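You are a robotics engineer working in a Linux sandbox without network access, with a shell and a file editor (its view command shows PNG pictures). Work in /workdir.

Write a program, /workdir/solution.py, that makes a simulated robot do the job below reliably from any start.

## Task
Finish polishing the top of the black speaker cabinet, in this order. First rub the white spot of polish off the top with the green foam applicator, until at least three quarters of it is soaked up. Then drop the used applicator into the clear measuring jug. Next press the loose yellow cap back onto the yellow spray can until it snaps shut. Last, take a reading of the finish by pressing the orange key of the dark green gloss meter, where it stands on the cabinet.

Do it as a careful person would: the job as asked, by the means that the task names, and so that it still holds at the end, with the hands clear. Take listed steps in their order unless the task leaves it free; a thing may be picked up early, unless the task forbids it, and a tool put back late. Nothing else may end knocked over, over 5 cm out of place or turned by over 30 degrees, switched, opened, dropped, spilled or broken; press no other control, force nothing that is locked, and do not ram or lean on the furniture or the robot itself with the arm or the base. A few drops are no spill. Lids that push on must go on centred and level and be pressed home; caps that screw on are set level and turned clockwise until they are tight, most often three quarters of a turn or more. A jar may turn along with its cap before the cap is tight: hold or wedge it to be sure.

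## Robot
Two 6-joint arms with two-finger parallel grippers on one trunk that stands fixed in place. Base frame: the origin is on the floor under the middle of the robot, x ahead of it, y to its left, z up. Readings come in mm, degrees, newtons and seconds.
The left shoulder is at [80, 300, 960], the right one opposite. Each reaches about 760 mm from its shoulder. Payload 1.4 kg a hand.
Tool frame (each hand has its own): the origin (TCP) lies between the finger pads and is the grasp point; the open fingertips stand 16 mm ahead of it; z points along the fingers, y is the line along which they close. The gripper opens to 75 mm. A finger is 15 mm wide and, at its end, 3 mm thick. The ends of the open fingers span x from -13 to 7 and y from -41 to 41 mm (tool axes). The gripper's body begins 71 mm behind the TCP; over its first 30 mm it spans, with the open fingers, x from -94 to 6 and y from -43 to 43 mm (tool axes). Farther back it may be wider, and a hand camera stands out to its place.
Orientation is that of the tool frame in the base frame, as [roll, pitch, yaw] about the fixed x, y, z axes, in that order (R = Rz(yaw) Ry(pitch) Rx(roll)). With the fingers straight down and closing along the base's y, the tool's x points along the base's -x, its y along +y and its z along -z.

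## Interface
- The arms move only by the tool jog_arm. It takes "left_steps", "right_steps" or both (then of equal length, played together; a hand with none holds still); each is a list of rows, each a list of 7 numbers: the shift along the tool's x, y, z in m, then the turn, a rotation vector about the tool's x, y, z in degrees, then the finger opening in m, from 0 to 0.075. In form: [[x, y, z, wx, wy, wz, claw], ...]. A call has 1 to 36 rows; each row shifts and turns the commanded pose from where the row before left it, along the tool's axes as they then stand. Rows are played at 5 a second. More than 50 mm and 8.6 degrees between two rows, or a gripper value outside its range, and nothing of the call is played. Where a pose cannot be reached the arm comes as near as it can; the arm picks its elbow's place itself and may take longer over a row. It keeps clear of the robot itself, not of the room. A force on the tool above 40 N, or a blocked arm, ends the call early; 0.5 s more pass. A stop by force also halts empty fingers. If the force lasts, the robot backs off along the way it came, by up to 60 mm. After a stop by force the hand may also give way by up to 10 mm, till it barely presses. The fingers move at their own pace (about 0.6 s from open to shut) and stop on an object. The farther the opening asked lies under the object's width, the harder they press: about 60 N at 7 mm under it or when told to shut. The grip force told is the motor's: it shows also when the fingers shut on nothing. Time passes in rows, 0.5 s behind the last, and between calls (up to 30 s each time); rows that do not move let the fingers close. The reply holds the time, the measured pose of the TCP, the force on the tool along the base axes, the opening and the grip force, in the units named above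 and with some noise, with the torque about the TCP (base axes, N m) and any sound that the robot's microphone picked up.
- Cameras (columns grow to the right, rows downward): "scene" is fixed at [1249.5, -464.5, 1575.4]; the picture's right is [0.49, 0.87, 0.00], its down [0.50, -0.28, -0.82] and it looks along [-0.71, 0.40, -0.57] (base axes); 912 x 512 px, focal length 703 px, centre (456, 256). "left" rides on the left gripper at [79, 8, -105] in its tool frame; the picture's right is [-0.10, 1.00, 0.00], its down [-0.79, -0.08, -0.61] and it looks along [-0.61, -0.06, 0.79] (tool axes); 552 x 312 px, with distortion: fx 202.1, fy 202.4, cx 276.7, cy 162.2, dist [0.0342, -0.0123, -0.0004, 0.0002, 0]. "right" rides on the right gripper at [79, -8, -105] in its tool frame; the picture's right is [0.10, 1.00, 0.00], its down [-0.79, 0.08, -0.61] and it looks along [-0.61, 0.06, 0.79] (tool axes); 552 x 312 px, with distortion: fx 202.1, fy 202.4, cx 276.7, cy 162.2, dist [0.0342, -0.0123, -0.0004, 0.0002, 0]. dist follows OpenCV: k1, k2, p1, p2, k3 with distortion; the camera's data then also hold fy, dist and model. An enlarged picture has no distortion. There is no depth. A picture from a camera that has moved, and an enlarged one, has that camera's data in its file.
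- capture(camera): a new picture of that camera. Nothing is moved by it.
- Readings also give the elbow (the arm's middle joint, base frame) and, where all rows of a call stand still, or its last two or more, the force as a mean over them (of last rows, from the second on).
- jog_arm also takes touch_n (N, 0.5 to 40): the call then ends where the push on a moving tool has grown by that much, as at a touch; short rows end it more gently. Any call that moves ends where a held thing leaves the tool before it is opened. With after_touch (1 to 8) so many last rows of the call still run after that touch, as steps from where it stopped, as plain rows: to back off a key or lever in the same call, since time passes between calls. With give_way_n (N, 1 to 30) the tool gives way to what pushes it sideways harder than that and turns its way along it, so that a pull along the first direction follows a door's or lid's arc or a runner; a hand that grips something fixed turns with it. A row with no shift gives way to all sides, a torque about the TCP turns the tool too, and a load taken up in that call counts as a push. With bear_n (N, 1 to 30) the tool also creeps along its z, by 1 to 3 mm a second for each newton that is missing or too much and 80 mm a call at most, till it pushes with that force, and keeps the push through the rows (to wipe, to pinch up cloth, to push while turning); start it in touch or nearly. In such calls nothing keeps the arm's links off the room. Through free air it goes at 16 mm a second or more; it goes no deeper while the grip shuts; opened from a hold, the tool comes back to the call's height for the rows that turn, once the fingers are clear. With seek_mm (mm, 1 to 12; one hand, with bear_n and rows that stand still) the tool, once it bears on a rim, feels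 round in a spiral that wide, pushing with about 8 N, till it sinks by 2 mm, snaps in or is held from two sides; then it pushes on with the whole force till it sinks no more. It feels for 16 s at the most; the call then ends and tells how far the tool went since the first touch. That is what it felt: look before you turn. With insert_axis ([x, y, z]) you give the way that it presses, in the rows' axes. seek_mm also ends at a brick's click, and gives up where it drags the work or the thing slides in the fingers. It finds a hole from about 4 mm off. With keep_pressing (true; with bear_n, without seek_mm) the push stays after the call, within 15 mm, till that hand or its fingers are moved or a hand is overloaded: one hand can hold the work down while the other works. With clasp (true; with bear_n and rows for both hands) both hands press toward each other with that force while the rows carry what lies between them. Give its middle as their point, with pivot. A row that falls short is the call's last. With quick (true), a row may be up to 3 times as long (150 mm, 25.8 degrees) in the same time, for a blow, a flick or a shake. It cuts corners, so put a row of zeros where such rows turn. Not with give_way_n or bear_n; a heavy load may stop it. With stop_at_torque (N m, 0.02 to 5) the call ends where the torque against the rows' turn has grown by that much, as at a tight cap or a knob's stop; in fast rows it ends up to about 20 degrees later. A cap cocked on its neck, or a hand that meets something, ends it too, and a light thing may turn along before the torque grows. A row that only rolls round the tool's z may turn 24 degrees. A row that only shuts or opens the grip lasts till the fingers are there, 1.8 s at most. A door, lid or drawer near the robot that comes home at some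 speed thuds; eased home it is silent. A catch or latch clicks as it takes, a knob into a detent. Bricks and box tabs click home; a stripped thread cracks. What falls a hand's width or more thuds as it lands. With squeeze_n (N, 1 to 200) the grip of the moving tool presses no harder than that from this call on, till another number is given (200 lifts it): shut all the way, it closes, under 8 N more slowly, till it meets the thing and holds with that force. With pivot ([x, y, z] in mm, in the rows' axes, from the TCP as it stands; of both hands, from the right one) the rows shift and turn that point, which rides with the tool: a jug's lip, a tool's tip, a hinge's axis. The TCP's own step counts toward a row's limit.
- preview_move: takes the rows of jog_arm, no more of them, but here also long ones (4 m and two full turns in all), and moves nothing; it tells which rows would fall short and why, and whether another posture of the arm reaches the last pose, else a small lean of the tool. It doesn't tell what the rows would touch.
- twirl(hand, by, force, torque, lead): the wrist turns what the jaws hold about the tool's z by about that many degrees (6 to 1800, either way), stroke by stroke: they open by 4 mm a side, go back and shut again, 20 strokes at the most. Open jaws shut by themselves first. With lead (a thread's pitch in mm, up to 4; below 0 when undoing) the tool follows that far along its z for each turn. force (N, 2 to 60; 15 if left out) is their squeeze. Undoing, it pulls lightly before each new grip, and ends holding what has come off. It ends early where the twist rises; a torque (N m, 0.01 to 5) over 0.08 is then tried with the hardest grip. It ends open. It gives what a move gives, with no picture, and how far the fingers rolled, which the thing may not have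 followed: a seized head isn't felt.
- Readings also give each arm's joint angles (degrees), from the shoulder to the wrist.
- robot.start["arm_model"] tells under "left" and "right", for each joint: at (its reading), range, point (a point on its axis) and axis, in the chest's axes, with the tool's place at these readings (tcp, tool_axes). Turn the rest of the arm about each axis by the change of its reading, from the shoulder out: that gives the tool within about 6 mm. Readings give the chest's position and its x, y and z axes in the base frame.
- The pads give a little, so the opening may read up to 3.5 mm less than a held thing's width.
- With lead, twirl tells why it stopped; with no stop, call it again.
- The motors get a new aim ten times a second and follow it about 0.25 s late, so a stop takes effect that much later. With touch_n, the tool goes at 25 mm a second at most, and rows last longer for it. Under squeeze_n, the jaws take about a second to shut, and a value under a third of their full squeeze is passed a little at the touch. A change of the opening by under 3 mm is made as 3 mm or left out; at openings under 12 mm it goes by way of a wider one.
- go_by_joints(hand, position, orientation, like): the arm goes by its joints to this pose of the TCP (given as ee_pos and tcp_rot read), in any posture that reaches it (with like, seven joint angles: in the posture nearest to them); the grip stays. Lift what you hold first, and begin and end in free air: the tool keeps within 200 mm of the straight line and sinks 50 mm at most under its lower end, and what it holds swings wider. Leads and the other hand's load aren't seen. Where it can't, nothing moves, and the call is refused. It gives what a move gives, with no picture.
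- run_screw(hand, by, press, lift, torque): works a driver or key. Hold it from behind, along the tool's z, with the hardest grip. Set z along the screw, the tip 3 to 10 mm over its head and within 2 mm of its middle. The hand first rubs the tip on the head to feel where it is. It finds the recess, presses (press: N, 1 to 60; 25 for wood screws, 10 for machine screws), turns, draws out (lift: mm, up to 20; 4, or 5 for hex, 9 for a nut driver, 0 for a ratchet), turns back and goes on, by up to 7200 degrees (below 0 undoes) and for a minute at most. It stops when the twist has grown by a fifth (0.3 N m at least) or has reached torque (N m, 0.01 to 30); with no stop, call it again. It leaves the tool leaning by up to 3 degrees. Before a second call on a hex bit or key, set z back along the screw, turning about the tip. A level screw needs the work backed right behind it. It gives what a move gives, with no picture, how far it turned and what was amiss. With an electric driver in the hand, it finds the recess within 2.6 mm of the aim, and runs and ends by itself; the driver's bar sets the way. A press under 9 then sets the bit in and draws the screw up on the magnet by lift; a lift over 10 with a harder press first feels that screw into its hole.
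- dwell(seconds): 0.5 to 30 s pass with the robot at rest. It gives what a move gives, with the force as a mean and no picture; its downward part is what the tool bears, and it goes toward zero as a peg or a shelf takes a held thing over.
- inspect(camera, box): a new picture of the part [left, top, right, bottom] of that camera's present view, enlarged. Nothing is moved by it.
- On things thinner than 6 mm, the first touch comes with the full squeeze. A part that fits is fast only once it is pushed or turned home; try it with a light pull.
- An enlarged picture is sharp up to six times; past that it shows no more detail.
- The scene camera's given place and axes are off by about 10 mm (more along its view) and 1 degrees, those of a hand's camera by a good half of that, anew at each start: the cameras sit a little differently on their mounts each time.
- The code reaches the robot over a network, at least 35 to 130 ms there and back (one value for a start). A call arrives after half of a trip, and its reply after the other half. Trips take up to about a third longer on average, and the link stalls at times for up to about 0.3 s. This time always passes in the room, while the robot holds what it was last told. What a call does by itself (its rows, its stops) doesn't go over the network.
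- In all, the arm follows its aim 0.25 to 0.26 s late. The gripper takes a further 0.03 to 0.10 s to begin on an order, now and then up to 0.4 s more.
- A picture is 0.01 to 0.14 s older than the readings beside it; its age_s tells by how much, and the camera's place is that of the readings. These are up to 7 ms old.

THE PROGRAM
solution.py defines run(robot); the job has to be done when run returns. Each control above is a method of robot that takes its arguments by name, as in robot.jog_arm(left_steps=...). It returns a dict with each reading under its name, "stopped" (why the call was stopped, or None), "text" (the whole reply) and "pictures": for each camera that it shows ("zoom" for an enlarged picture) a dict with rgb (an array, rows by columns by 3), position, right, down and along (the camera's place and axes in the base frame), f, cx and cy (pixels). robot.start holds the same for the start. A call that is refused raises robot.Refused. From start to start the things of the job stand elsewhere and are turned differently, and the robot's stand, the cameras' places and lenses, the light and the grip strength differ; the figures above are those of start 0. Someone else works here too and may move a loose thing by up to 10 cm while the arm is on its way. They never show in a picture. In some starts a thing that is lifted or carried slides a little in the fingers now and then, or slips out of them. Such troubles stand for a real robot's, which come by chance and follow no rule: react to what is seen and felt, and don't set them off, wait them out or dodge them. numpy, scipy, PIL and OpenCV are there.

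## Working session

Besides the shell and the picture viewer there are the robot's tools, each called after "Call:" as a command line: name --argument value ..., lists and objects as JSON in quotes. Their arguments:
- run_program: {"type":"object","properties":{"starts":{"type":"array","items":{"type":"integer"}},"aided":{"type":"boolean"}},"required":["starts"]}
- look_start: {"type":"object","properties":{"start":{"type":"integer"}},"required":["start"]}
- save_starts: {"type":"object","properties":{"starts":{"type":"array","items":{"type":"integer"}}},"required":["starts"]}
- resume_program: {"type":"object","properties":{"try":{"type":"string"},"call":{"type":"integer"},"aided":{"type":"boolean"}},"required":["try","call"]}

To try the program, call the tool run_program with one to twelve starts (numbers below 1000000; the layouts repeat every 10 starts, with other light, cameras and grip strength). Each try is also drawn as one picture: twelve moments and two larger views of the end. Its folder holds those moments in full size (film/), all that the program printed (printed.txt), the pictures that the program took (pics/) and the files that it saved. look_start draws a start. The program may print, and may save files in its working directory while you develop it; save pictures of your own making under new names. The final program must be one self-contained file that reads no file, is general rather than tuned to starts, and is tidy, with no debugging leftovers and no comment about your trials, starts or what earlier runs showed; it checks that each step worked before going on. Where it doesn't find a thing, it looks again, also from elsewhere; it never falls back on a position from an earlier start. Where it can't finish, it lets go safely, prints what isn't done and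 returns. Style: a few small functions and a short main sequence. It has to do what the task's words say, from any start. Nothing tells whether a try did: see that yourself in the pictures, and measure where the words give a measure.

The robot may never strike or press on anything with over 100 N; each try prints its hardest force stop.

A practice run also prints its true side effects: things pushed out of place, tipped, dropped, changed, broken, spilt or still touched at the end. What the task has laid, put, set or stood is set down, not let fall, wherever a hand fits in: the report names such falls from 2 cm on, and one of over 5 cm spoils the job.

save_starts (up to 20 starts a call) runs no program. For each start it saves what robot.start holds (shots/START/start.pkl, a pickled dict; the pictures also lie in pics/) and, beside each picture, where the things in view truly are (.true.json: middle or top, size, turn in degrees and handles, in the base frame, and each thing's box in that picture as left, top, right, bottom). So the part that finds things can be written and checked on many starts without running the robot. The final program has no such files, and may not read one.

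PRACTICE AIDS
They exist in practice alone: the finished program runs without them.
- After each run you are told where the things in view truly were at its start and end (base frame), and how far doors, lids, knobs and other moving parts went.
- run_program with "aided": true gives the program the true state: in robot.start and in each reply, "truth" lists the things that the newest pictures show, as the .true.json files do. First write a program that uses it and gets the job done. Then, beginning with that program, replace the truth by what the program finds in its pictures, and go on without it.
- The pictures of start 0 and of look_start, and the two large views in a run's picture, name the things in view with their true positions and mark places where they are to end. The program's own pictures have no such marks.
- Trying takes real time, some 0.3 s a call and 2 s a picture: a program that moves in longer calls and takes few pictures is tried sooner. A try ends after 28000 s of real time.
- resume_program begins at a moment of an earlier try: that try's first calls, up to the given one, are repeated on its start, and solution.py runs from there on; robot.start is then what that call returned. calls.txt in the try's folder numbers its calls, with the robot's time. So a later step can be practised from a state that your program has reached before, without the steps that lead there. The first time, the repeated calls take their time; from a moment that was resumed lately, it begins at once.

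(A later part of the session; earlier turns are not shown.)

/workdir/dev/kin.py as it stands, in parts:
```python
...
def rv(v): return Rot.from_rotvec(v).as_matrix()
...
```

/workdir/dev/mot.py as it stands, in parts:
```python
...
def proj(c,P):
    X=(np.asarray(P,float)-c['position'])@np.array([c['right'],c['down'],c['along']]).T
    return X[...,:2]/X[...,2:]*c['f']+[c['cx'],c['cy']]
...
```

Call:
run_program --starts '[0,1,2,4]' --aided true

```text
start 0: the program ran to its end; ended at 28 s after 39 calls; force stops 0; side effects: none; picture: runs/003_start0/film.png
truly, at the start (base frame, mm): green foam applicator middle [546.0, 131.0, 767.0]; measuring jug middle [540.0, 265.0, 823.0], turned 90.0 degrees; furniture polish can middle [498.0, -219.0, 847.0], turned -78.0 degrees; orange meter key middle [573.0, -130.0, 816.0], slid to -0.0 (shut 0.0, open 3.0); masking disc middle [543.0, 378.0, 747.0], turned 127.0 degrees; masking disc middle [542.0, 171.0, 747.0], turned 90.0 degrees; lid middle [600.0, -240.0, 776.0], turned 90.0 degrees; gloss meter middle [540.0, -130.0, 781.0], turned 90.0 degrees; masked speaker cabinet middle [542.0, 255.0, 584.0], turned 90.0 degrees; masking disc middle [543.0, 584.0, 747.0], turned 164.0 degrees
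truly, at the end (base frame, mm): green foam applicator middle [546.0, 131.0, 767.0]; measuring jug middle [540.0, 265.0, 823.0], turned 90.0 degrees; furniture polish can middle [498.0, -219.0, 847.0], turned -78.0 degrees; orange meter key middle [573.0, -130.0, 816.0], slid to -0.0 (shut 0.0, open 3.0); lid middle [600.0, -240.0, 776.0], turned 90.0 degrees; gloss meter middle [540.0, -130.0, 781.0], turned 90.0 degrees; masking disc middle [543.0, 378.0, 747.0], turned 127.0 degrees; masking disc middle [542.0, 171.0, 747.0], turned 90.0 degrees; masking disc middle [543.0, 584.0, 747.0], turned 164.0 degrees; masked speaker cabinet middle [542.0, 255.0, 584.0], turned 90.0 degrees
truly, parts that move: orange meter key slides from 0 (shut) to 3 (open) mm: -0 at the start, -0 to -0 on the way, -0 at the end
 0.0 [397.5, 297.4, 885.5] [-179.6, 0.2, 179.4] F [-2.1, -0.8, 0.1] w 75.0 0.0 None []
 0.0 [396.5, -303.1, 884.4] [-179.6, -0.1, -180.0] F [-0.5, 0.7, 0.3] w 75.0 0.0 None []
 2.3 [397.5, 296.4, 984.0] [-179.6, 19.5, -179.9] F [6.1, 0.2, 2.7] w 75.0 0.0 None []
 4.4 [444.3, 114.3, 983.7] [-179.9, 10.8, -179.9] F [-10.6, 5.4, -4.1] w 75.0 0.0 None []
 5.7 [457.7, 109.2, 893.4] [179.7, 19.0, 179.7] F [5.1, -2.9, 0.8] w 75.0 0.0 None []
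 7.3 [476.4, 112.3, 855.6] [-179.9, 39.8, -179.3] F [5.3, -2.2, -0.9] w 75.0 0.1 None []
 8.4 [502.8, 110.9, 823.5] [179.5, 40.5, 179.4] F [-6.1, 2.3, 1.7] w 75.0 0.1 None []
 10.0 [488.9, 33.0, 852.3] [179.6, 40.1, 155.4] F [-2.4, 1.6, -1.6] w 75.0 0.1 None []
 11.3 [526.7, -0.3, 824.6] [-179.7, 41.1, 154.9] F [-7.9, 5.7, 0.8] w 75.0 0.0 None []
 13.4 [487.7, 44.1, 982.1] [-180.0, 29.1, 168.9] F [4.6, -2.3, 0.8] w 75.0 0.1 None []
 15.8 [509.2, 269.4, 999.6] [179.8, 29.6, -179.3] F [4.9, -0.8, 0.8] w 75.0 0.1 None []
 18.9 [382.3, -300.3, 998.7] [-179.7, 19.7, -180.0] F [4.9, -0.9, 2.0] w 75.0 0.0 None []
 20.4 [443.1, -219.1, 1042.9] [179.8, 20.5, -169.9] F [-6.8, -2.4, -4.6] w 75.0 0.1 None []
 21.7 [470.8, -215.9, 1027.9] [179.5, 34.3, -170.4] F [4.6, 2.0, 2.8] w 75.0 0.0 None []
 22.9 [496.6, -219.5, 1007.6] [-179.6, 36.0, -169.8] F [-1.0, 0.5, 1.6] w 75.0 0.2 None []
 24.6 [498.5, -220.3, 996.0] [-180.0, 34.9, -140.2] F [-0.8, 1.2, -0.6] w 75.0 0.2 None []
 26.1 [539.6, -328.8, 1018.5] [-180.0, 34.5, -140.1] F [-9.3, 2.6, -5.1] w 75.0 0.1 None []
 27.9 [552.3, -330.3, 885.6] [-179.7, 35.0, -134.8] F [0.2, 0.6, 1.1] w 75.0 0.1 None []

start 1: the program ran to its end; ended at 26 s after 39 calls; force stops 0; side effects: none; picture: runs/003_start1/film.png
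truly, at the start (base frame, mm): green foam applicator middle [540.0, 220.0, 767.0]; measuring jug middle [540.0, 365.0, 823.0], turned 90.0 degrees; furniture polish can middle [466.0, -117.0, 847.0], turned -106.0 degrees; orange meter key middle [573.0, -30.0, 816.0], slid to -0.0 (shut 0.0, open 3.0); masking disc middle [542.0, 271.0, 747.0], turned 90.0 degrees; masking disc middle [543.0, 478.0, 747.0], turned 127.0 degrees; lid middle [600.0, -140.0, 776.0], turned 90.0 degrees; gloss meter middle [540.0, -30.0, 781.0], turned 90.0 degrees; masked speaker cabinet middle [542.0, 355.0, 584.0], turned 90.0 degrees; masking disc middle [543.0, 684.0, 747.0], turned 164.0 degrees
truly, at the end (base frame, mm): green foam applicator middle [540.0, 220.0, 767.0]; measuring jug middle [540.0, 365.0, 823.0], turned 90.0 degrees; furniture polish can middle [466.0, -117.0, 847.0], turned -106.0 degrees; orange meter key middle [573.0, -30.0, 816.0], slid to -0.0 (shut 0.0, open 3.0); lid middle [600.0, -140.0, 776.0], turned 90.0 degrees; gloss meter middle [540.0, -30.0, 781.0], turned 90.0 degrees; masking disc middle [542.0, 271.0, 747.0], turned 90.0 degrees; masking disc middle [543.0, 478.0, 747.0], turned 127.0 degrees; masked speaker cabinet middle [542.0, 355.0, 584.0], turned 90.0 degrees
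truly, parts that move: orange meter key slides from 0 (shut) to 3 (open) mm: -0 at the start, -0 to -0 on the way, -0 at the end
 0.0 [396.4, 300.1, 885.6] [179.6, -0.1, 179.5] F [-0.1, 0.2, 0.0] w 74.9 0.1 None []
 0.0 [394.0, -299.4, 884.5] [-179.7, -0.7, -179.5] F [-0.2, -0.5, 0.6] w 74.9 0.0 None []
 1.8 [397.2, 301.1, 984.5] [179.9, 19.6, 179.7] F [0.4, 0.5, -1.5] w 74.9 0.0 None []
 3.2 [438.2, 200.0, 984.3] [-179.3, 10.9, 179.9] F [-8.4, 3.4, -4.8] w 74.9 0.1 None []
 4.4 [452.0, 200.3, 894.7] [179.6, 19.1, -179.8] F [7.7, -1.6, 1.5] w 74.9 0.0 None []
 5.7 [469.5, 200.2, 855.7] [-179.9, 39.9, -179.7] F [6.7, -2.3, -1.8] w 74.9 0.1 None []
 6.7 [495.8, 199.9, 822.1] [179.8, 40.2, -179.8] F [-3.5, 0.0, 2.9] w 74.9 0.0 None []
 8.1 [479.9, 121.9, 850.4] [179.5, 39.5, 155.0] F [1.3, -1.4, -0.6] w 74.9 0.0 None []
 9.3 [520.5, 89.0, 826.4] [-180.0, 40.7, 153.9] F [-3.1, 2.7, 1.1] w 74.9 0.1 None []
 11.1 [478.7, 136.5, 976.9] [-179.9, 29.0, 169.6] F [1.7, -0.3, -2.5] w 74.9 0.1 None []
 13.4 [508.6, 368.2, 1009.0] [-179.9, 31.1, -179.0] F [-6.6, -2.1, -3.4] w 74.9 0.0 None []
 16.3 [382.6, -299.8, 998.0] [-179.9, 19.7, -179.9] F [3.8, 0.7, 0.4] w 74.9 0.0 None []
 18.4 [413.3, -117.8, 1041.9] [179.8, 20.3, -170.2] F [-6.5, -5.7, -5.3] w 74.9 0.0 None []
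 19.7 [437.5, -116.2, 1027.9] [-179.8, 34.3, -170.2] F [6.3, 5.5, 3.5] w 74.9 0.0 None []
 20.7 [464.0, -116.9, 1008.7] [-180.0, 36.2, -169.6] F [-4.9, -0.9, -0.2] w 74.9 0.1 None []
 22.3 [465.6, -116.1, 996.4] [179.8, 34.9, -140.4] F [-7.2, -2.4, -3.2] w 74.9 0.0 None []
 23.9 [539.9, -231.0, 1019.7] [179.8, 34.6, -140.2] F [-10.9, 0.7, -4.7] w 74.9 0.2 None []
 25.5 [553.5, -228.3, 884.9] [-179.3, 35.4, -134.5] F [1.4, 0.5, 2.9] w 74.9 0.0 None []

start 2: the program ran to its end; ended at 28 s after 39 calls; force stops 0; side effects: none; picture: runs/003_start2/film.png
truly, at the start (base frame, mm): green foam applicator middle [533.0, 127.0, 767.0]; measuring jug middle [540.0, 265.0, 823.0], turned 90.0 degrees; furniture polish can middle [476.0, -214.0, 847.0], turned -1.0 degrees; orange meter key middle [573.0, -130.0, 816.0], slid to -0.0 (shut 0.0, open 3.0); masking disc middle [543.0, 378.0, 747.0], turned 127.0 degrees; lid middle [600.0, -240.0, 776.0], turned 90.0 degrees; masking disc middle [542.0, 171.0, 747.0], turned 90.0 degrees; gloss meter middle [540.0, -130.0, 781.0], turned 90.0 degrees; masked speaker cabinet middle [542.0, 255.0, 584.0], turned 90.0 degrees; masking disc middle [543.0, 584.0, 747.0], turned 164.0 degrees
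truly, at the end (base frame, mm): green foam applicator middle [533.0, 127.0, 767.0]; measuring jug middle [540.0, 265.0, 823.0], turned 90.0 degrees; furniture polish can middle [476.0, -214.0, 847.0], turned -1.0 degrees; orange meter key middle [573.0, -130.0, 816.0], slid to -0.0 (shut 0.0, open 3.0); lid middle [600.0, -240.0, 776.0], turned 90.0 degrees; gloss meter middle [540.0, -130.0, 781.0], turned 90.0 degrees; masking disc middle [543.0, 378.0, 747.0], turned 127.0 degrees; masking disc middle [542.0, 171.0, 747.0], turned 90.0 degrees; masking disc middle [543.0, 584.0, 747.0], turned 164.0 degrees; masked speaker cabinet middle [542.0, 255.0, 584.0], turned 90.0 degrees
truly, parts that move: orange meter key slides from 0 (shut) to 3 (open) mm: -0 at the start, -0 to -0 on the way, -0 at the end
 0.0 [397.6, 300.1, 887.0] [179.4, 0.2, 179.4] F [-0.5, 0.3, 0.5] w 74.9 0.0 None []
 0.0 [399.1, -300.3, 885.7] [179.6, 0.5, -180.0] F [0.5, -0.1, -0.3] w 74.9 0.1 None []
 2.3 [398.3, 300.9, 986.9] [-180.0, 19.7, 179.9] F [1.9, -0.6, 1.0] w 74.9 0.0 None []
 4.5 [431.0, 109.4, 983.4] [-179.8, 10.5, -179.8] F [-8.3, 4.6, -4.3] w 74.9 0.0 None []
 5.8 [444.0, 105.7, 892.8] [179.6, 19.2, 179.9] F [7.6, -2.7, 0.4] w 74.9 0.0 None []
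 7.2 [465.4, 106.0, 855.9] [-179.4, 39.9, -179.3] F [3.8, -1.0, 0.9] w 74.9 0.0 None []
 8.3 [488.0, 108.0, 824.6] [179.7, 40.4, 179.7] F [-4.9, 1.6, 0.9] w 74.9 0.1 None []
 9.8 [475.5, 30.4, 853.2] [-180.0, 40.3, 155.3] F [-2.2, 2.5, -0.8] w 74.9 0.0 None []
 11.1 [514.1, -4.8, 822.4] [179.9, 40.4, 154.5] F [-6.7, 5.7, 0.3] w 74.9 0.1 None []
 13.0 [473.1, 40.6, 975.7] [179.6, 28.8, 168.6] F [-0.3, 0.6, -2.8] w 74.9 0.0 None []
 15.5 [506.1, 266.3, 1000.8] [180.0, 29.7, -179.0] F [-4.9, -0.4, -4.3] w 74.9 0.3 None []
 18.4 [382.1, -300.4, 999.8] [179.8, 19.6, -179.8] F [3.7, -0.7, 0.6] w 74.9 0.1 None []
 19.9 [422.8, -214.3, 1041.8] [180.0, 20.8, -170.3] F [-6.3, -0.7, -4.8] w 74.9 0.2 None []
 21.3 [447.2, -212.0, 1026.8] [179.8, 33.8, -170.2] F [5.5, 1.3, 2.6] w 74.9 0.0 None []
 22.6 [476.1, -214.2, 1005.2] [-179.3, 36.1, -169.5] F [5.2, 1.5, 3.7] w 74.9 0.1 None []
 24.3 [475.2, -214.9, 998.3] [179.9, 35.0, -140.4] F [-5.1, -0.3, -3.1] w 74.9 0.1 None []
 26.2 [541.2, -329.4, 1022.9] [-179.8, 34.8, -139.9] F [-10.4, 3.2, -4.9] w 74.9 0.0 None []
 27.9 [550.9, -328.3, 881.7] [-179.6, 35.2, -134.4] F [0.7, 0.3, 2.8] w 74.9 0.1 None []

start 4: the program ran to its end; ended at 27 s after 39 calls; force stops 0; side effects: none; picture: runs/003_start4/film.png
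truly, at the start (base frame, mm): green foam applicator middle [540.0, 170.0, 767.0]; measuring jug middle [540.0, 315.0, 823.0], turned 90.0 degrees; furniture polish can middle [501.0, -167.0, 847.0], turned 98.0 degrees; orange meter key middle [573.0, -80.0, 816.0], slid to -0.0 (shut 0.0, open 3.0); masking disc middle [542.0, 221.0, 747.0], turned 90.0 degrees; masking disc middle [543.0, 428.0, 747.0], turned 127.0 degrees; lid middle [600.0, -190.0, 776.0], turned 90.0 degrees; gloss meter middle [540.0, -80.0, 781.0], turned 90.0 degrees; masked speaker cabinet middle [542.0, 305.0, 584.0], turned 90.0 degrees; masking disc middle [543.0, 634.0, 747.0], turned 164.0 degrees
truly, at the end (base frame, mm): green foam applicator middle [540.0, 170.0, 767.0]; measuring jug middle [540.0, 315.0, 823.0], turned 90.0 degrees; furniture polish can middle [501.0, -167.0, 847.0], turned 98.0 degrees; orange meter key middle [573.0, -80.0, 816.0], slid to -0.0 (shut 0.0, open 3.0); lid middle [600.0, -190.0, 776.0], turned 90.0 degrees; gloss meter middle [540.0, -80.0, 781.0], turned 90.0 degrees; masking disc middle [542.0, 221.0, 747.0], turned 90.0 degrees; masking disc middle [543.0, 428.0, 747.0], turned 127.0 degrees; masking disc middle [543.0, 634.0, 747.0], turned 164.0 degrees; masked speaker cabinet middle [542.0, 305.0, 584.0], turned 90.0 degrees
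truly, parts that move: orange meter key slides from 0 (shut) to 3 (open) mm: -0 at the start, -0 to -0 on the way, -0 at the end
 0.0 [397.6, 297.2, 885.8] [-179.5, 0.3, 179.4] F [0.5, -0.2, -0.7] w 74.9 0.0 None []
 0.0 [399.3, -299.6, 884.2] [-179.6, 0.5, -179.4] F [-0.3, 0.1, -0.2] w 74.9 0.0 None []
 1.9 [397.7, 297.3, 982.6] [-179.8, 19.6, -180.0] F [4.9, -0.5, 0.3] w 74.9 0.0 None []
 3.8 [439.7, 150.5, 983.4] [-179.7, 10.8, -179.9] F [-8.5, 3.7, -4.2] w 74.9 0.0 None []
 5.1 [450.9, 150.8, 896.0] [179.5, 19.0, -179.9] F [4.3, -1.4, 1.3] w 74.9 0.1 None []
 6.5 [470.6, 149.4, 855.8] [180.0, 39.8, 179.9] F [5.3, -1.7, -0.4] w 74.9 0.0 None []
 7.6 [496.6, 149.0, 822.9] [179.9, 40.7, -180.0] F [-6.0, 1.6, 1.6] w 74.9 0.1 None []
 9.0 [482.8, 73.2, 848.4] [179.7, 39.4, 155.4] F [1.0, 0.4, -1.9] w 74.9 0.0 None []
 10.1 [522.2, 40.9, 828.9] [180.0, 41.1, 154.7] F [-6.2, 3.8, 1.3] w 74.9 0.0 None []
 12.0 [477.5, 85.9, 974.9] [-180.0, 28.7, 168.7] F [-0.9, 0.9, -2.6] w 74.9 0.2 None []
 14.4 [508.7, 317.3, 1012.9] [-179.7, 31.4, -178.9] F [-7.5, -0.6, -3.8] w 74.9 0.1 None []
 17.2 [383.0, -299.0, 999.8] [-179.9, 19.9, -179.7] F [1.6, 0.9, 0.3] w 74.9 0.1 None []
 19.1 [447.1, -167.1, 1041.4] [179.6, 20.7, -170.2] F [-7.4, -2.7, -6.6] w 74.9 0.1 None []
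 20.4 [472.5, -167.3, 1026.0] [-180.0, 33.8, -170.2] F [3.8, 1.3, 2.3] w 74.9 0.0 None []
 21.5 [500.0, -168.1, 1007.3] [-179.6, 35.9, -170.0] F [-1.9, -0.1, 0.3] w 74.9 0.0 None []
 23.2 [502.4, -165.8, 998.2] [-179.9, 35.0, -139.9] F [-0.1, -0.5, -0.9] w 74.9 0.1 None []
 24.9 [541.2, -281.1, 1020.9] [-179.7, 34.8, -139.9] F [-3.7, 1.1, -3.0] w 74.9 0.0 None []
 26.5 [549.5, -281.0, 884.2] [179.8, 35.1, -135.1] F [0.5, 1.2, 2.1] w 74.9 0.1 None []
```

```bash
cd /workdir && python3 -c "
import cv2,numpy as np,pickle
d=pickle.load(open('runs/003_start0/data.pkl','rb'))
ims=[l['pic']['rgb'][:310] for l in d['log']]
print({k:v for k,v in d['log'][0]['pic'].items() if k!='rgb'}, d['log'][0]['pic']['rgb'].shape)
cv2.imwrite('dev/a.png',np.vstack([np.hstack(ims[i:i+3]) for i in range(0,18,3)])[...,::-1])
"
```

```text
{'position': array([318.6, 306.3, 989.5]), 'right': array([ 0.1062,  0.9944, -0.0052]), 'down': array([ 0.784 , -0.0804,  0.6154]), 'along': array([ 0.6115, -0.0695, -0.7882]), 'f': 204.2, 'cx': 276.9, 'cy': 162.2, 'age_s': 0.043} (315, 552, 3)
```

View /workdir/dev/a.png

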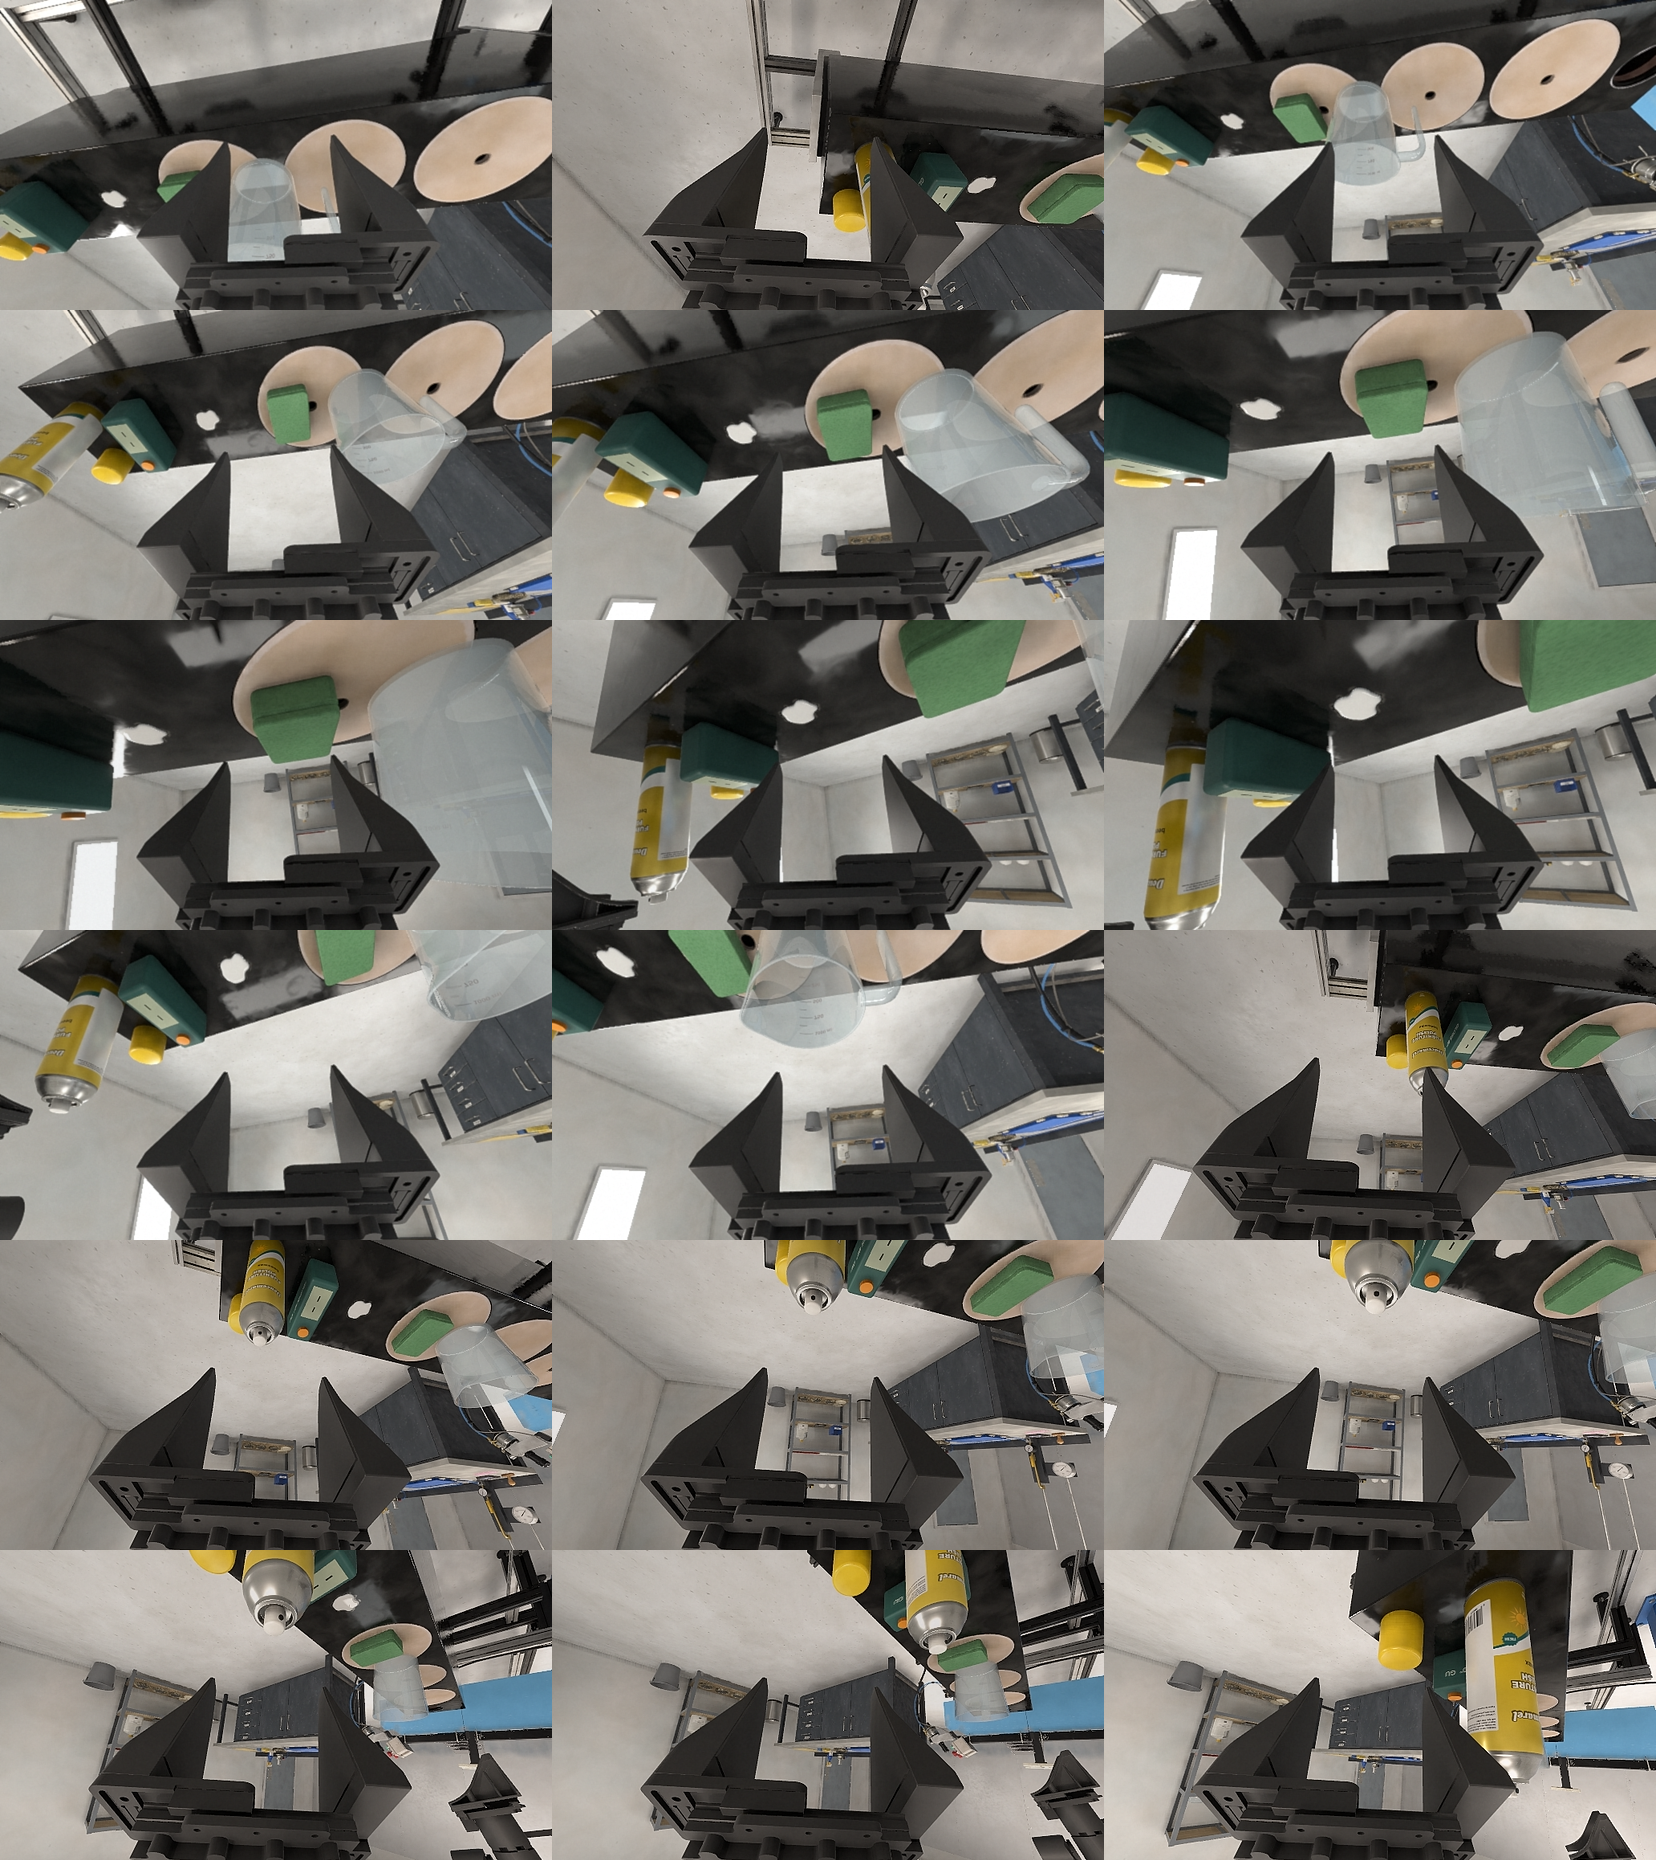

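```bash
cd /workdir && cat > dev/col.py <<'E'
import sys; sys.path.insert(0,'/workdir/dev')
from mot import *
import cv2,json
np.set_printoptions(precision=0,suppress=True,linewidth=200)
for i in range(20):
    s=pickle.load(open(f'shots/{i}/start.pkl','rb'))
    T=json.load(open(f'shots/{i}/pics/000_scene.true.json'))['things']
    im=s['pictures']['scene']['rgb']; hsv=cv2.cvtColor(im,cv2.COLOR_RGB2HSV)
    out=[]
    for n,lo,hi in (('foam',40,75),('gloss',72,100),('lid',15,35),('can',15,35),('key',3,20),('disc',0,25)):
        t=[t for t in T if n in t['name']]
        if not t: continue
        l,u,r,d=t[0]['box']; x=hsv[max(u,0):d,max(l,0):r].reshape(-1,3)
        x=x[(x[:,0]>=lo)&(x[:,0]<=hi)&(x[:,1]>(15 if n=='disc' else 60))&(x[:,2]>40)]
        if len(x)<5: continue
        q=np.percentile(x,[10,90],axis=0).astype(int)
        out.append(f'{n} '+' '.join(f'{a}-{b}' for a,b in q.T))
    g=im.reshape(-1,3); g=g[(hsv[...,1].ravel()<40)&(hsv[...,2].ravel()>100)]
    print(i,np.median(g,0),' | '.join(out))
E
python3 dev/col.py
```

```text
0 [170. 175. 173.] foam 61-63 74-86 85-141 | gloss 82-86 79-119 51-97 | lid 24-25 163-213 131-223 | can 25-26 92-235 66-177 | key 16-18 126-208 123-220 | disc 16-18 29-52 153-175
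1 [184. 188. 183.] foam 59-62 72-83 101-160 | gloss 80-85 70-105 58-108 | lid 24-26 140-208 160-239 | can 24-26 81-222 71-178 | key 16-17 130-189 130-232 | disc 16-19 28-56 136-203
2 [197. 196. 189.] foam 56-59 73-81 98-155 | gloss 81-84 69-110 58-112 | lid 24-24 176-227 131-252 | can 23-24 81-232 62-193 | key 15-17 131-198 115-249 | disc 14-17 27-65 141-193
3 [179. 175. 169.] foam 53-59 72-83 87-137 | gloss 79-84 69-116 50-100 | lid 22-24 173-221 151-236 | can 20-23 74-206 78-182 | key 15-16 132-202 134-237 | disc 12-21 17-66 85-182
4 [158. 152. 148.] foam 54-59 68-81 81-127 | gloss 80-87 65-118 42-84 | lid 20-23 102-237 85-246 | can 20-24 96-242 58-156 | key 14-17 111-196 77-215 | disc 9-15 21-64 105-177
5 [154. 151. 150.] foam 57-61 67-77 76-129 | gloss 83-87 65-118 42-86 | lid 21-23 101-237 83-234 | can 21-24 85-228 47-147 | key 14-16 123-199 78-207 | disc 10-15 19-60 111-175
6 [142. 144. 141.] foam 60-63 71-82 86-113 | gloss 82-86 68-131 41-83 | lid 23-25 123-238 74-176 | can 23-25 72-183 47-120 | key 15-17 119-205 75-180 | disc 15-18 26-63 134-152
7 [181. 185. 186.] foam 62-66 72-84 100-158 | gloss 83-89 71-117 51-104 | lid 24-26 154-211 158-244 | can 23-25 90-236 77-178 | key 15-16 128-186 129-229 | disc 12-18 23-48 137-199
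8 [145. 143. 139.] foam 55-59 72-84 59-126 | gloss 82-86 68-124 42-81 | lid 22-23 80-231 82-241 | can 21-24 96-242 58-145 | key 14-16 107-207 83-216 | disc 13-19 20-68 91-158
9 [177. 173. 166.] foam 54-57 75-85 80-142 | gloss 80-84 68-113 44-96 | lid 22-24 125-236 95-245 | can 21-24 78-230 62-170 | key 15-17 126-223 92-225 | disc 13-18 20-74 102-183
10 [179. 180. 179.] foam 60-63 70-80 96-148 | gloss 84-86 71-116 52-100 | lid 24-25 162-205 179-220 | can 23-24 82-223 72-181 | key 15-16 133-193 132-224 | disc 12-15 27-54 168-193
11 [177. 179. 188.] foam 66-69 74-84 94-143 | gloss 87-92 72-125 48-93 | lid 24-25 167-212 145-232 | can 22-25 78-217 66-165 | key 15-16 124-192 106-208 | disc 5-14 22-42 130-185
12 [183. 181. 177.] foam 57-60 68-80 99-154 | gloss 81-86 68-101 60-107 | lid 23-24 144-195 194-244 | can 22-24 89-235 81-184 | key 15-17 133-193 133-242 | disc 11-14 32-62 170-198
13 [161. 155. 150.] foam 54-57 73-82 94-129 | gloss 80-85 66-97 44-95 | lid 22-23 164-229 92-220 | can 19-23 76-221 49-158 | key 14-16 132-194 97-224 | disc 10-14 21-72 128-169
14 [199. 207. 214.] foam 66-69 75-88 103-159 | gloss 87-91 79-121 63-111 | lid 25-27 141-201 159-235 | can 24-27 111-239 72-194 | key 16-18 122-200 117-230 | disc 11-18 21-40 138-197
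15 [191. 197. 198.] foam 63-66 75-84 103-155 | gloss 86-89 70-115 64-110 | lid 25-25 165-207 154-251 | can 24-26 90-232 64-196 | key 16-17 123-193 120-240 | disc 14-17 27-48 135-197
16 [168. 173. 174.] foam 61-66 72-86 68-136 | gloss 85-90 77-133 45-94 | lid 24-25 138-227 90-199 | can 23-26 78-209 55-137 | key 15-17 104-199 88-216 | disc 13-17 32-48 162-184
17 [193. 191. 190.] foam 58-61 67-76 102-162 | gloss 83-86 68-102 65-110 | lid 23-27 117-192 184-255 | can 22-24 95-235 73-193 | key 15-17 127-192 132-246 | disc 10-15 28-58 138-218
18 [179. 182. 177.] foam 59-62 73-85 88-143 | gloss 82-84 77-125 48-97 | lid 24-25 174-220 148-218 | can 24-25 88-219 72-179 | key 16-18 137-202 123-219 | disc 16-19 28-58 128-186
19 [181. 178. 177.] foam 58-61 68-77 92-145 | gloss 84-86 65-102 59-102 | lid 22-23 133-183 186-247 | can 21-24 90-238 68-168 | key 14-16 129-185 110-231 | disc 10-14 29-61 116-196
```

```bash
cd /workdir && cat > dev/fit.py <<'E'
import sys; sys.path.insert(0,'/workdir/dev')
from mot import *
import cv2
from scipy.optimize import least_squares
from scipy import ndimage
def balance(rgb):
    x=rgb.reshape(-1,3).astype(float); mx=x.max(1); mn=x.min(1)
    g=x[(mx-mn<.16*mx)&(mx>90)&(mx<245)]
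    g=np.median(g/g.mean(1,keepdims=True),0)
    return 1/g
HUES=dict(foam=(46,72,45,30),meter=(74,100,45,22),yellow=(19.5,33,90,65),key=(8,19,115,80),disc=(2,22,22,85))
def mask(pic,name,gain):
    im=np.clip(cv2.GaussianBlur(pic['rgb'].astype(np.float32),(0,0),.7)*gain.astype(np.float32),0,255)
    h,s,v=cv2.split(cv2.cvtColor(im,cv2.COLOR_RGB2HSV)); h=h/2; s=s*255
    lo,hi,s0,v0=HUES[name]
    m=(h>=lo)&(h<=hi)&(s>s0)&(v>v0)
    if name=='disc': m&=s<100
    return m
def ring(r,z,n=48):
    a=np.linspace(0,2*np.pi,n,endpoint=False); return np.c_[r*np.cos(a),r*np.sin(a),np.full(n,z)]
def lathe(prof): return np.vstack([ring(r,z) for r,z in prof])
def rbox(l,w,h,r):
    u=np.array([(np.cos(a)*np.cos(b),np.sin(a)*np.cos(b),np.sin(b)) for a in np.radians(np.arange(7.5,360,15)) for b in np.radians([-85,-50,-25,-3,3,25,50,85])])
    return np.sign(u)*[l/2-r,w/2-r,h/2-r]+u*r+[0,0,h/2]
def outline(pic,V,n=120):
    uv=proj(pic,V); k=cv2.convexHull(uv.astype(np.float32),returnPoints=False).ravel(); k2=np.roll(k,-1)
    e=uv[k2]-uv[k]; L=np.linalg.norm(e,axis=1)+1e-9; c=np.r_[0,np.cumsum(L)]
    t=(np.arange(n)+.5)/n*c[-1]; i=np.searchsorted(c,t)-1; f=((t-c[i])/L[i])[:,None]
    N=np.c_[e[i,1],-e[i,0]]/L[i,None]
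    return V[k[i]]*(1-f)+V[k2[i]]*f,N
def edges(pic,m,P,N,w):
    uv=proj(pic,P); t=np.arange(-w-3,w+3.01,.5)
    S=uv[:,None]+N[:,None]*t[:,None]-pic.get('off',.5)
    prof=ndimage.map_coordinates(m.astype(np.float32),[S[...,1],S[...,0]],order=1,cval=np.nan)
    k=np.r_[np.ones(6),0,-np.ones(6)]/6
    resp=np.lib.stride_tricks.sliding_window_view(prof,13,axis=1)@k; t=t[6:-6]
    resp=np.nan_to_num(resp)
    j=np.argmax(resp-.25*np.abs(t)/w,1); ok=resp[np.arange(len(j)),j]>.6
    W=np.where(np.abs(t[None]-t[j][:,None])<=1.5,np.maximum(resp,0)**4,0)+1e-12
    return uv+N*((W*t).sum(1)/W.sum(1))[:,None],ok
def moved(pic,x):
    Q=rv(np.radians(x[3:6])); return dict(pic,position=pic['position']+x[:3],right=Q@pic['right'],down=Q@pic['down'],along=Q@pic['along'])
def draw(im,pic,P,col=(255,0,255)):
    for u,v in proj(pic,P): 
        if abs(u)<5e3 and abs(v)<5e3: cv2.circle(im,(int(u),int(v)),1,col,-1)
E
cat > dev/dims.py <<'E'
from fit import *
np.set_printoptions(precision=2,suppress=True,linewidth=200)
def T(d,n): return [t for t in d['truth'] if n in t['name']]
names='capr0 capr1 caph capround foaml foamw foamh foamr ml mw mh mr keyr keyz0 keyz1 disc canr canz0 canz1'.split()
D0=np.array([28.5,27.5,52,2,90,60,30,5,120,46,62,5,10,62,69,93,28,4,160.])
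def objs(d,D):
    o=[]
    c=lambda n:np.r_[T(d,n)[0]['centre'][:2],750]
    o.append(('yellow',c('lid')+lathe([(D[0],0),(D[1],D[2]-D[3]),(D[1]-.3*D[3],D[2]-.3*D[3]),(D[1]-D[3],D[2])]),'cap'))
    k=np.array(T(d,'foam')[0]['corners']); yaw=np.arctan2(*(k[2]+k[3]-k[0]-k[1])[1::-1])
    o.append(('foam',c('foam')+[0,0,1]+rbox(*D[4:8])@rv([0,0,yaw]).T,'foam'))
    o.append(('meter',c('gloss')+rbox(*D[8:12]),'meter'))
    o.append(('key',c('key')+lathe([(D[12],D[13]),(D[12],D[14]-1),(D[12]-1,D[14])]),'key'))
    for t in T(d,'disc'): o.append(('disc',np.r_[t['centre'][:2],750]+ring(D[15],1),'disc'))
    o.append(('yellow',c('can')+lathe([(D[16],D[17]),(D[16],D[18])]),'can'))
    return o
def samples(pic,V,kind,n=120):
    P,N=outline(pic,V,n)
    if kind=='can':
        top=V[:,2].max(); k=P[:,2]<top-1; P,N=P[k],N[k]
        P2,N2=outline(pic,V[V[:,2]>top-1],n//2); k=(P2-P2.mean(0))@(pic['position']-P2.mean(0))*1>0
        k=(P2-P2.mean(0))[:,:2]@(pic['position']-P2.mean(0))[:2]>0
        P,N=np.vstack([P,P2[k]]),np.vstack([N,-N2[k]])
    return P,N
def campose(d,pics,D,x=None,ws=(40,20,10,5,3),gain=None):
    x=np.zeros(6) if x is None else x
    M=[{n:mask(p,n,gain) for n in HUES} for p in pics]
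    for w in ws:
        obs=[]
        for p,m in zip(pics,M):
            q=moved(p,x)
            for col,V,kind in objs(d,D):
                if ((V-q['position'])@q['along']).min()<30: continue
                P,N=samples(q,V,kind,40 if kind=='key' else 120); E,ok=edges(q,m[col],P,N,w)
                obs.append((p,P[ok],N[ok],E[ok],kind))
        f=lambda x:np.concatenate([((proj(moved(p,x),P)-E)*N).sum(1) for p,P,N,E,_ in obs]+[x[:3]/30,x[3:]/10])
        x=least_squares(f,x,loss='cauchy',f_scale=max(w/5,.7)).x
    return x,obs,f(x)
if __name__=='__main__':
  DS=[pickle.load(open(f'runs/003_start{i}/data.pkl','rb')) for i in (0,1,2,4)]
  X=[];G=[]
  for d in DS:
    g=balance(d['scene'][0]['rgb']); G.append(g)
    x,_,_=campose(d,d['scene'][:1],D0,ws=(25,12,6,3),gain=g)
    x,obs,r=campose(d,d['scene'],D0,x,ws=(12,8,6),gain=g); X.append(x); print(x,np.median(abs(r)))
  D=D0.copy()
  for it in range(3):
    obs=[]
    for i,d in enumerate(DS):
        for p in d['scene']:
            q=moved(p,X[i]); M={n:mask(p,n,G[i]) for n in HUES}
            for j,(col,V,kind) in enumerate(objs(d,D)):
                P,N=samples(q,V,kind,40 if kind=='key' else 120); E,ok=edges(q,M[col],P,N,[20,10,6][it])
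                if ok.sum()>5: obs.append((i,p,j,kind,ok,N,E))
    def f(z):
        O=[objs(d,z[24:]) for d in DS]; out=[]
        for i,p,j,kind,ok,N,E in obs:
            q=moved(p,z[6*i:6*i+6]); V=O[i][j][1]; uv=proj(q,V)
            if kind=='can':
                P,N2=samples(moved(p,X[i]),objs(DS[i],D)[j][1],kind); top=P[:,2]>750+D[-1]-1
                near=top
                r=np.where(near,-((proj(q,V[48:])@(-N.T)).max(0))-(E*N).sum(1),(uv@N.T).max(0)-(E*N).sum(1))[ok]
            else: r=((uv@N[ok].T).max(0)-(E*N)[ok].sum(1))
            out.append(r)
        return np.concatenate(out+[(z[24:]-D0)/10])
    z=least_squares(f,np.r_[np.concatenate(X),D],loss='cauchy',f_scale=1.5,diff_step=None,max_nfev=15).x
    X=list(z[:24].reshape(4,6)); D=z[24:]
    print(np.array(X)); print({n:round(float(v),1) for n,v in zip(names,D)},np.median(abs(f(z))))
  pickle.dump((X,D),open('dev/dims.pkl','wb'))
  ims=[]
  for i in (0,1):
    d=DS[i]
    for p in d['scene'][1:4]:
        im=p['rgb'].copy(); q=moved(p,X[i])
        for col,V,kind in objs(d,D): draw(im,q,samples(q,V,kind,60)[0])
        ims.append(im[:505])
  cv2.imwrite('dev/a.png',np.vstack([np.hstack([ims[k],ims[k+3]]) for k in range(3)])[...,::-1])
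E
time python3 dev/dims.py
```

```text
[ 9.16 -1.66  8.46 -0.6  -0.61  1.51] 0.9013187430516302
[ 1.38 -3.4  -2.18 -0.43 -0.01 -0.53] 0.6895833418090102
[ 6.65 23.21 10.63 -1.6   0.31  0.29] 1.2383403819178231
[ 2.88 12.18 -8.47 -0.97  0.66 -0.64] 0.973228334340764
[[16.59  0.46  8.47 -0.82 -0.2   1.49]
 [ 2.   -2.37  1.34 -0.58  0.07 -0.71]
 [ 7.55 12.78  6.59 -1.15  0.57 -0.12]
 [ 4.14 -0.42  0.53 -0.18  0.54 -0.98]]Traceback (most recent call last):
  File "/workdir/dev/dims.py", line 68, in <module>
    print(np.array(X)); print({n:round(float(v),1) for n,v in zip(names,D)},np.median(abs(f(z))))
                                                                                          ~^^^
  File "/workdir/dev/dims.py", line 62, in f
    r=np.where(near,-((proj(q,V[48:])@(-N.T)).max(0))-(E*N).sum(1),(uv@N.T).max(0)-(E*N).sum(1))[ok]
      ~~~~~~~~^^^^^^^^^^^^^^^^^^^^^^^^^^^^^^^^^^^^^^^^^^^^^^^^^^^^^^^^^^^^^^^^^^^^^^^^^^^^^^^^^^
ValueError: operands could not be broadcast together with shapes (126,) (125,) (125,) 

real	0m19.484s
user	0m21.142s
sys	0m0.304s
```

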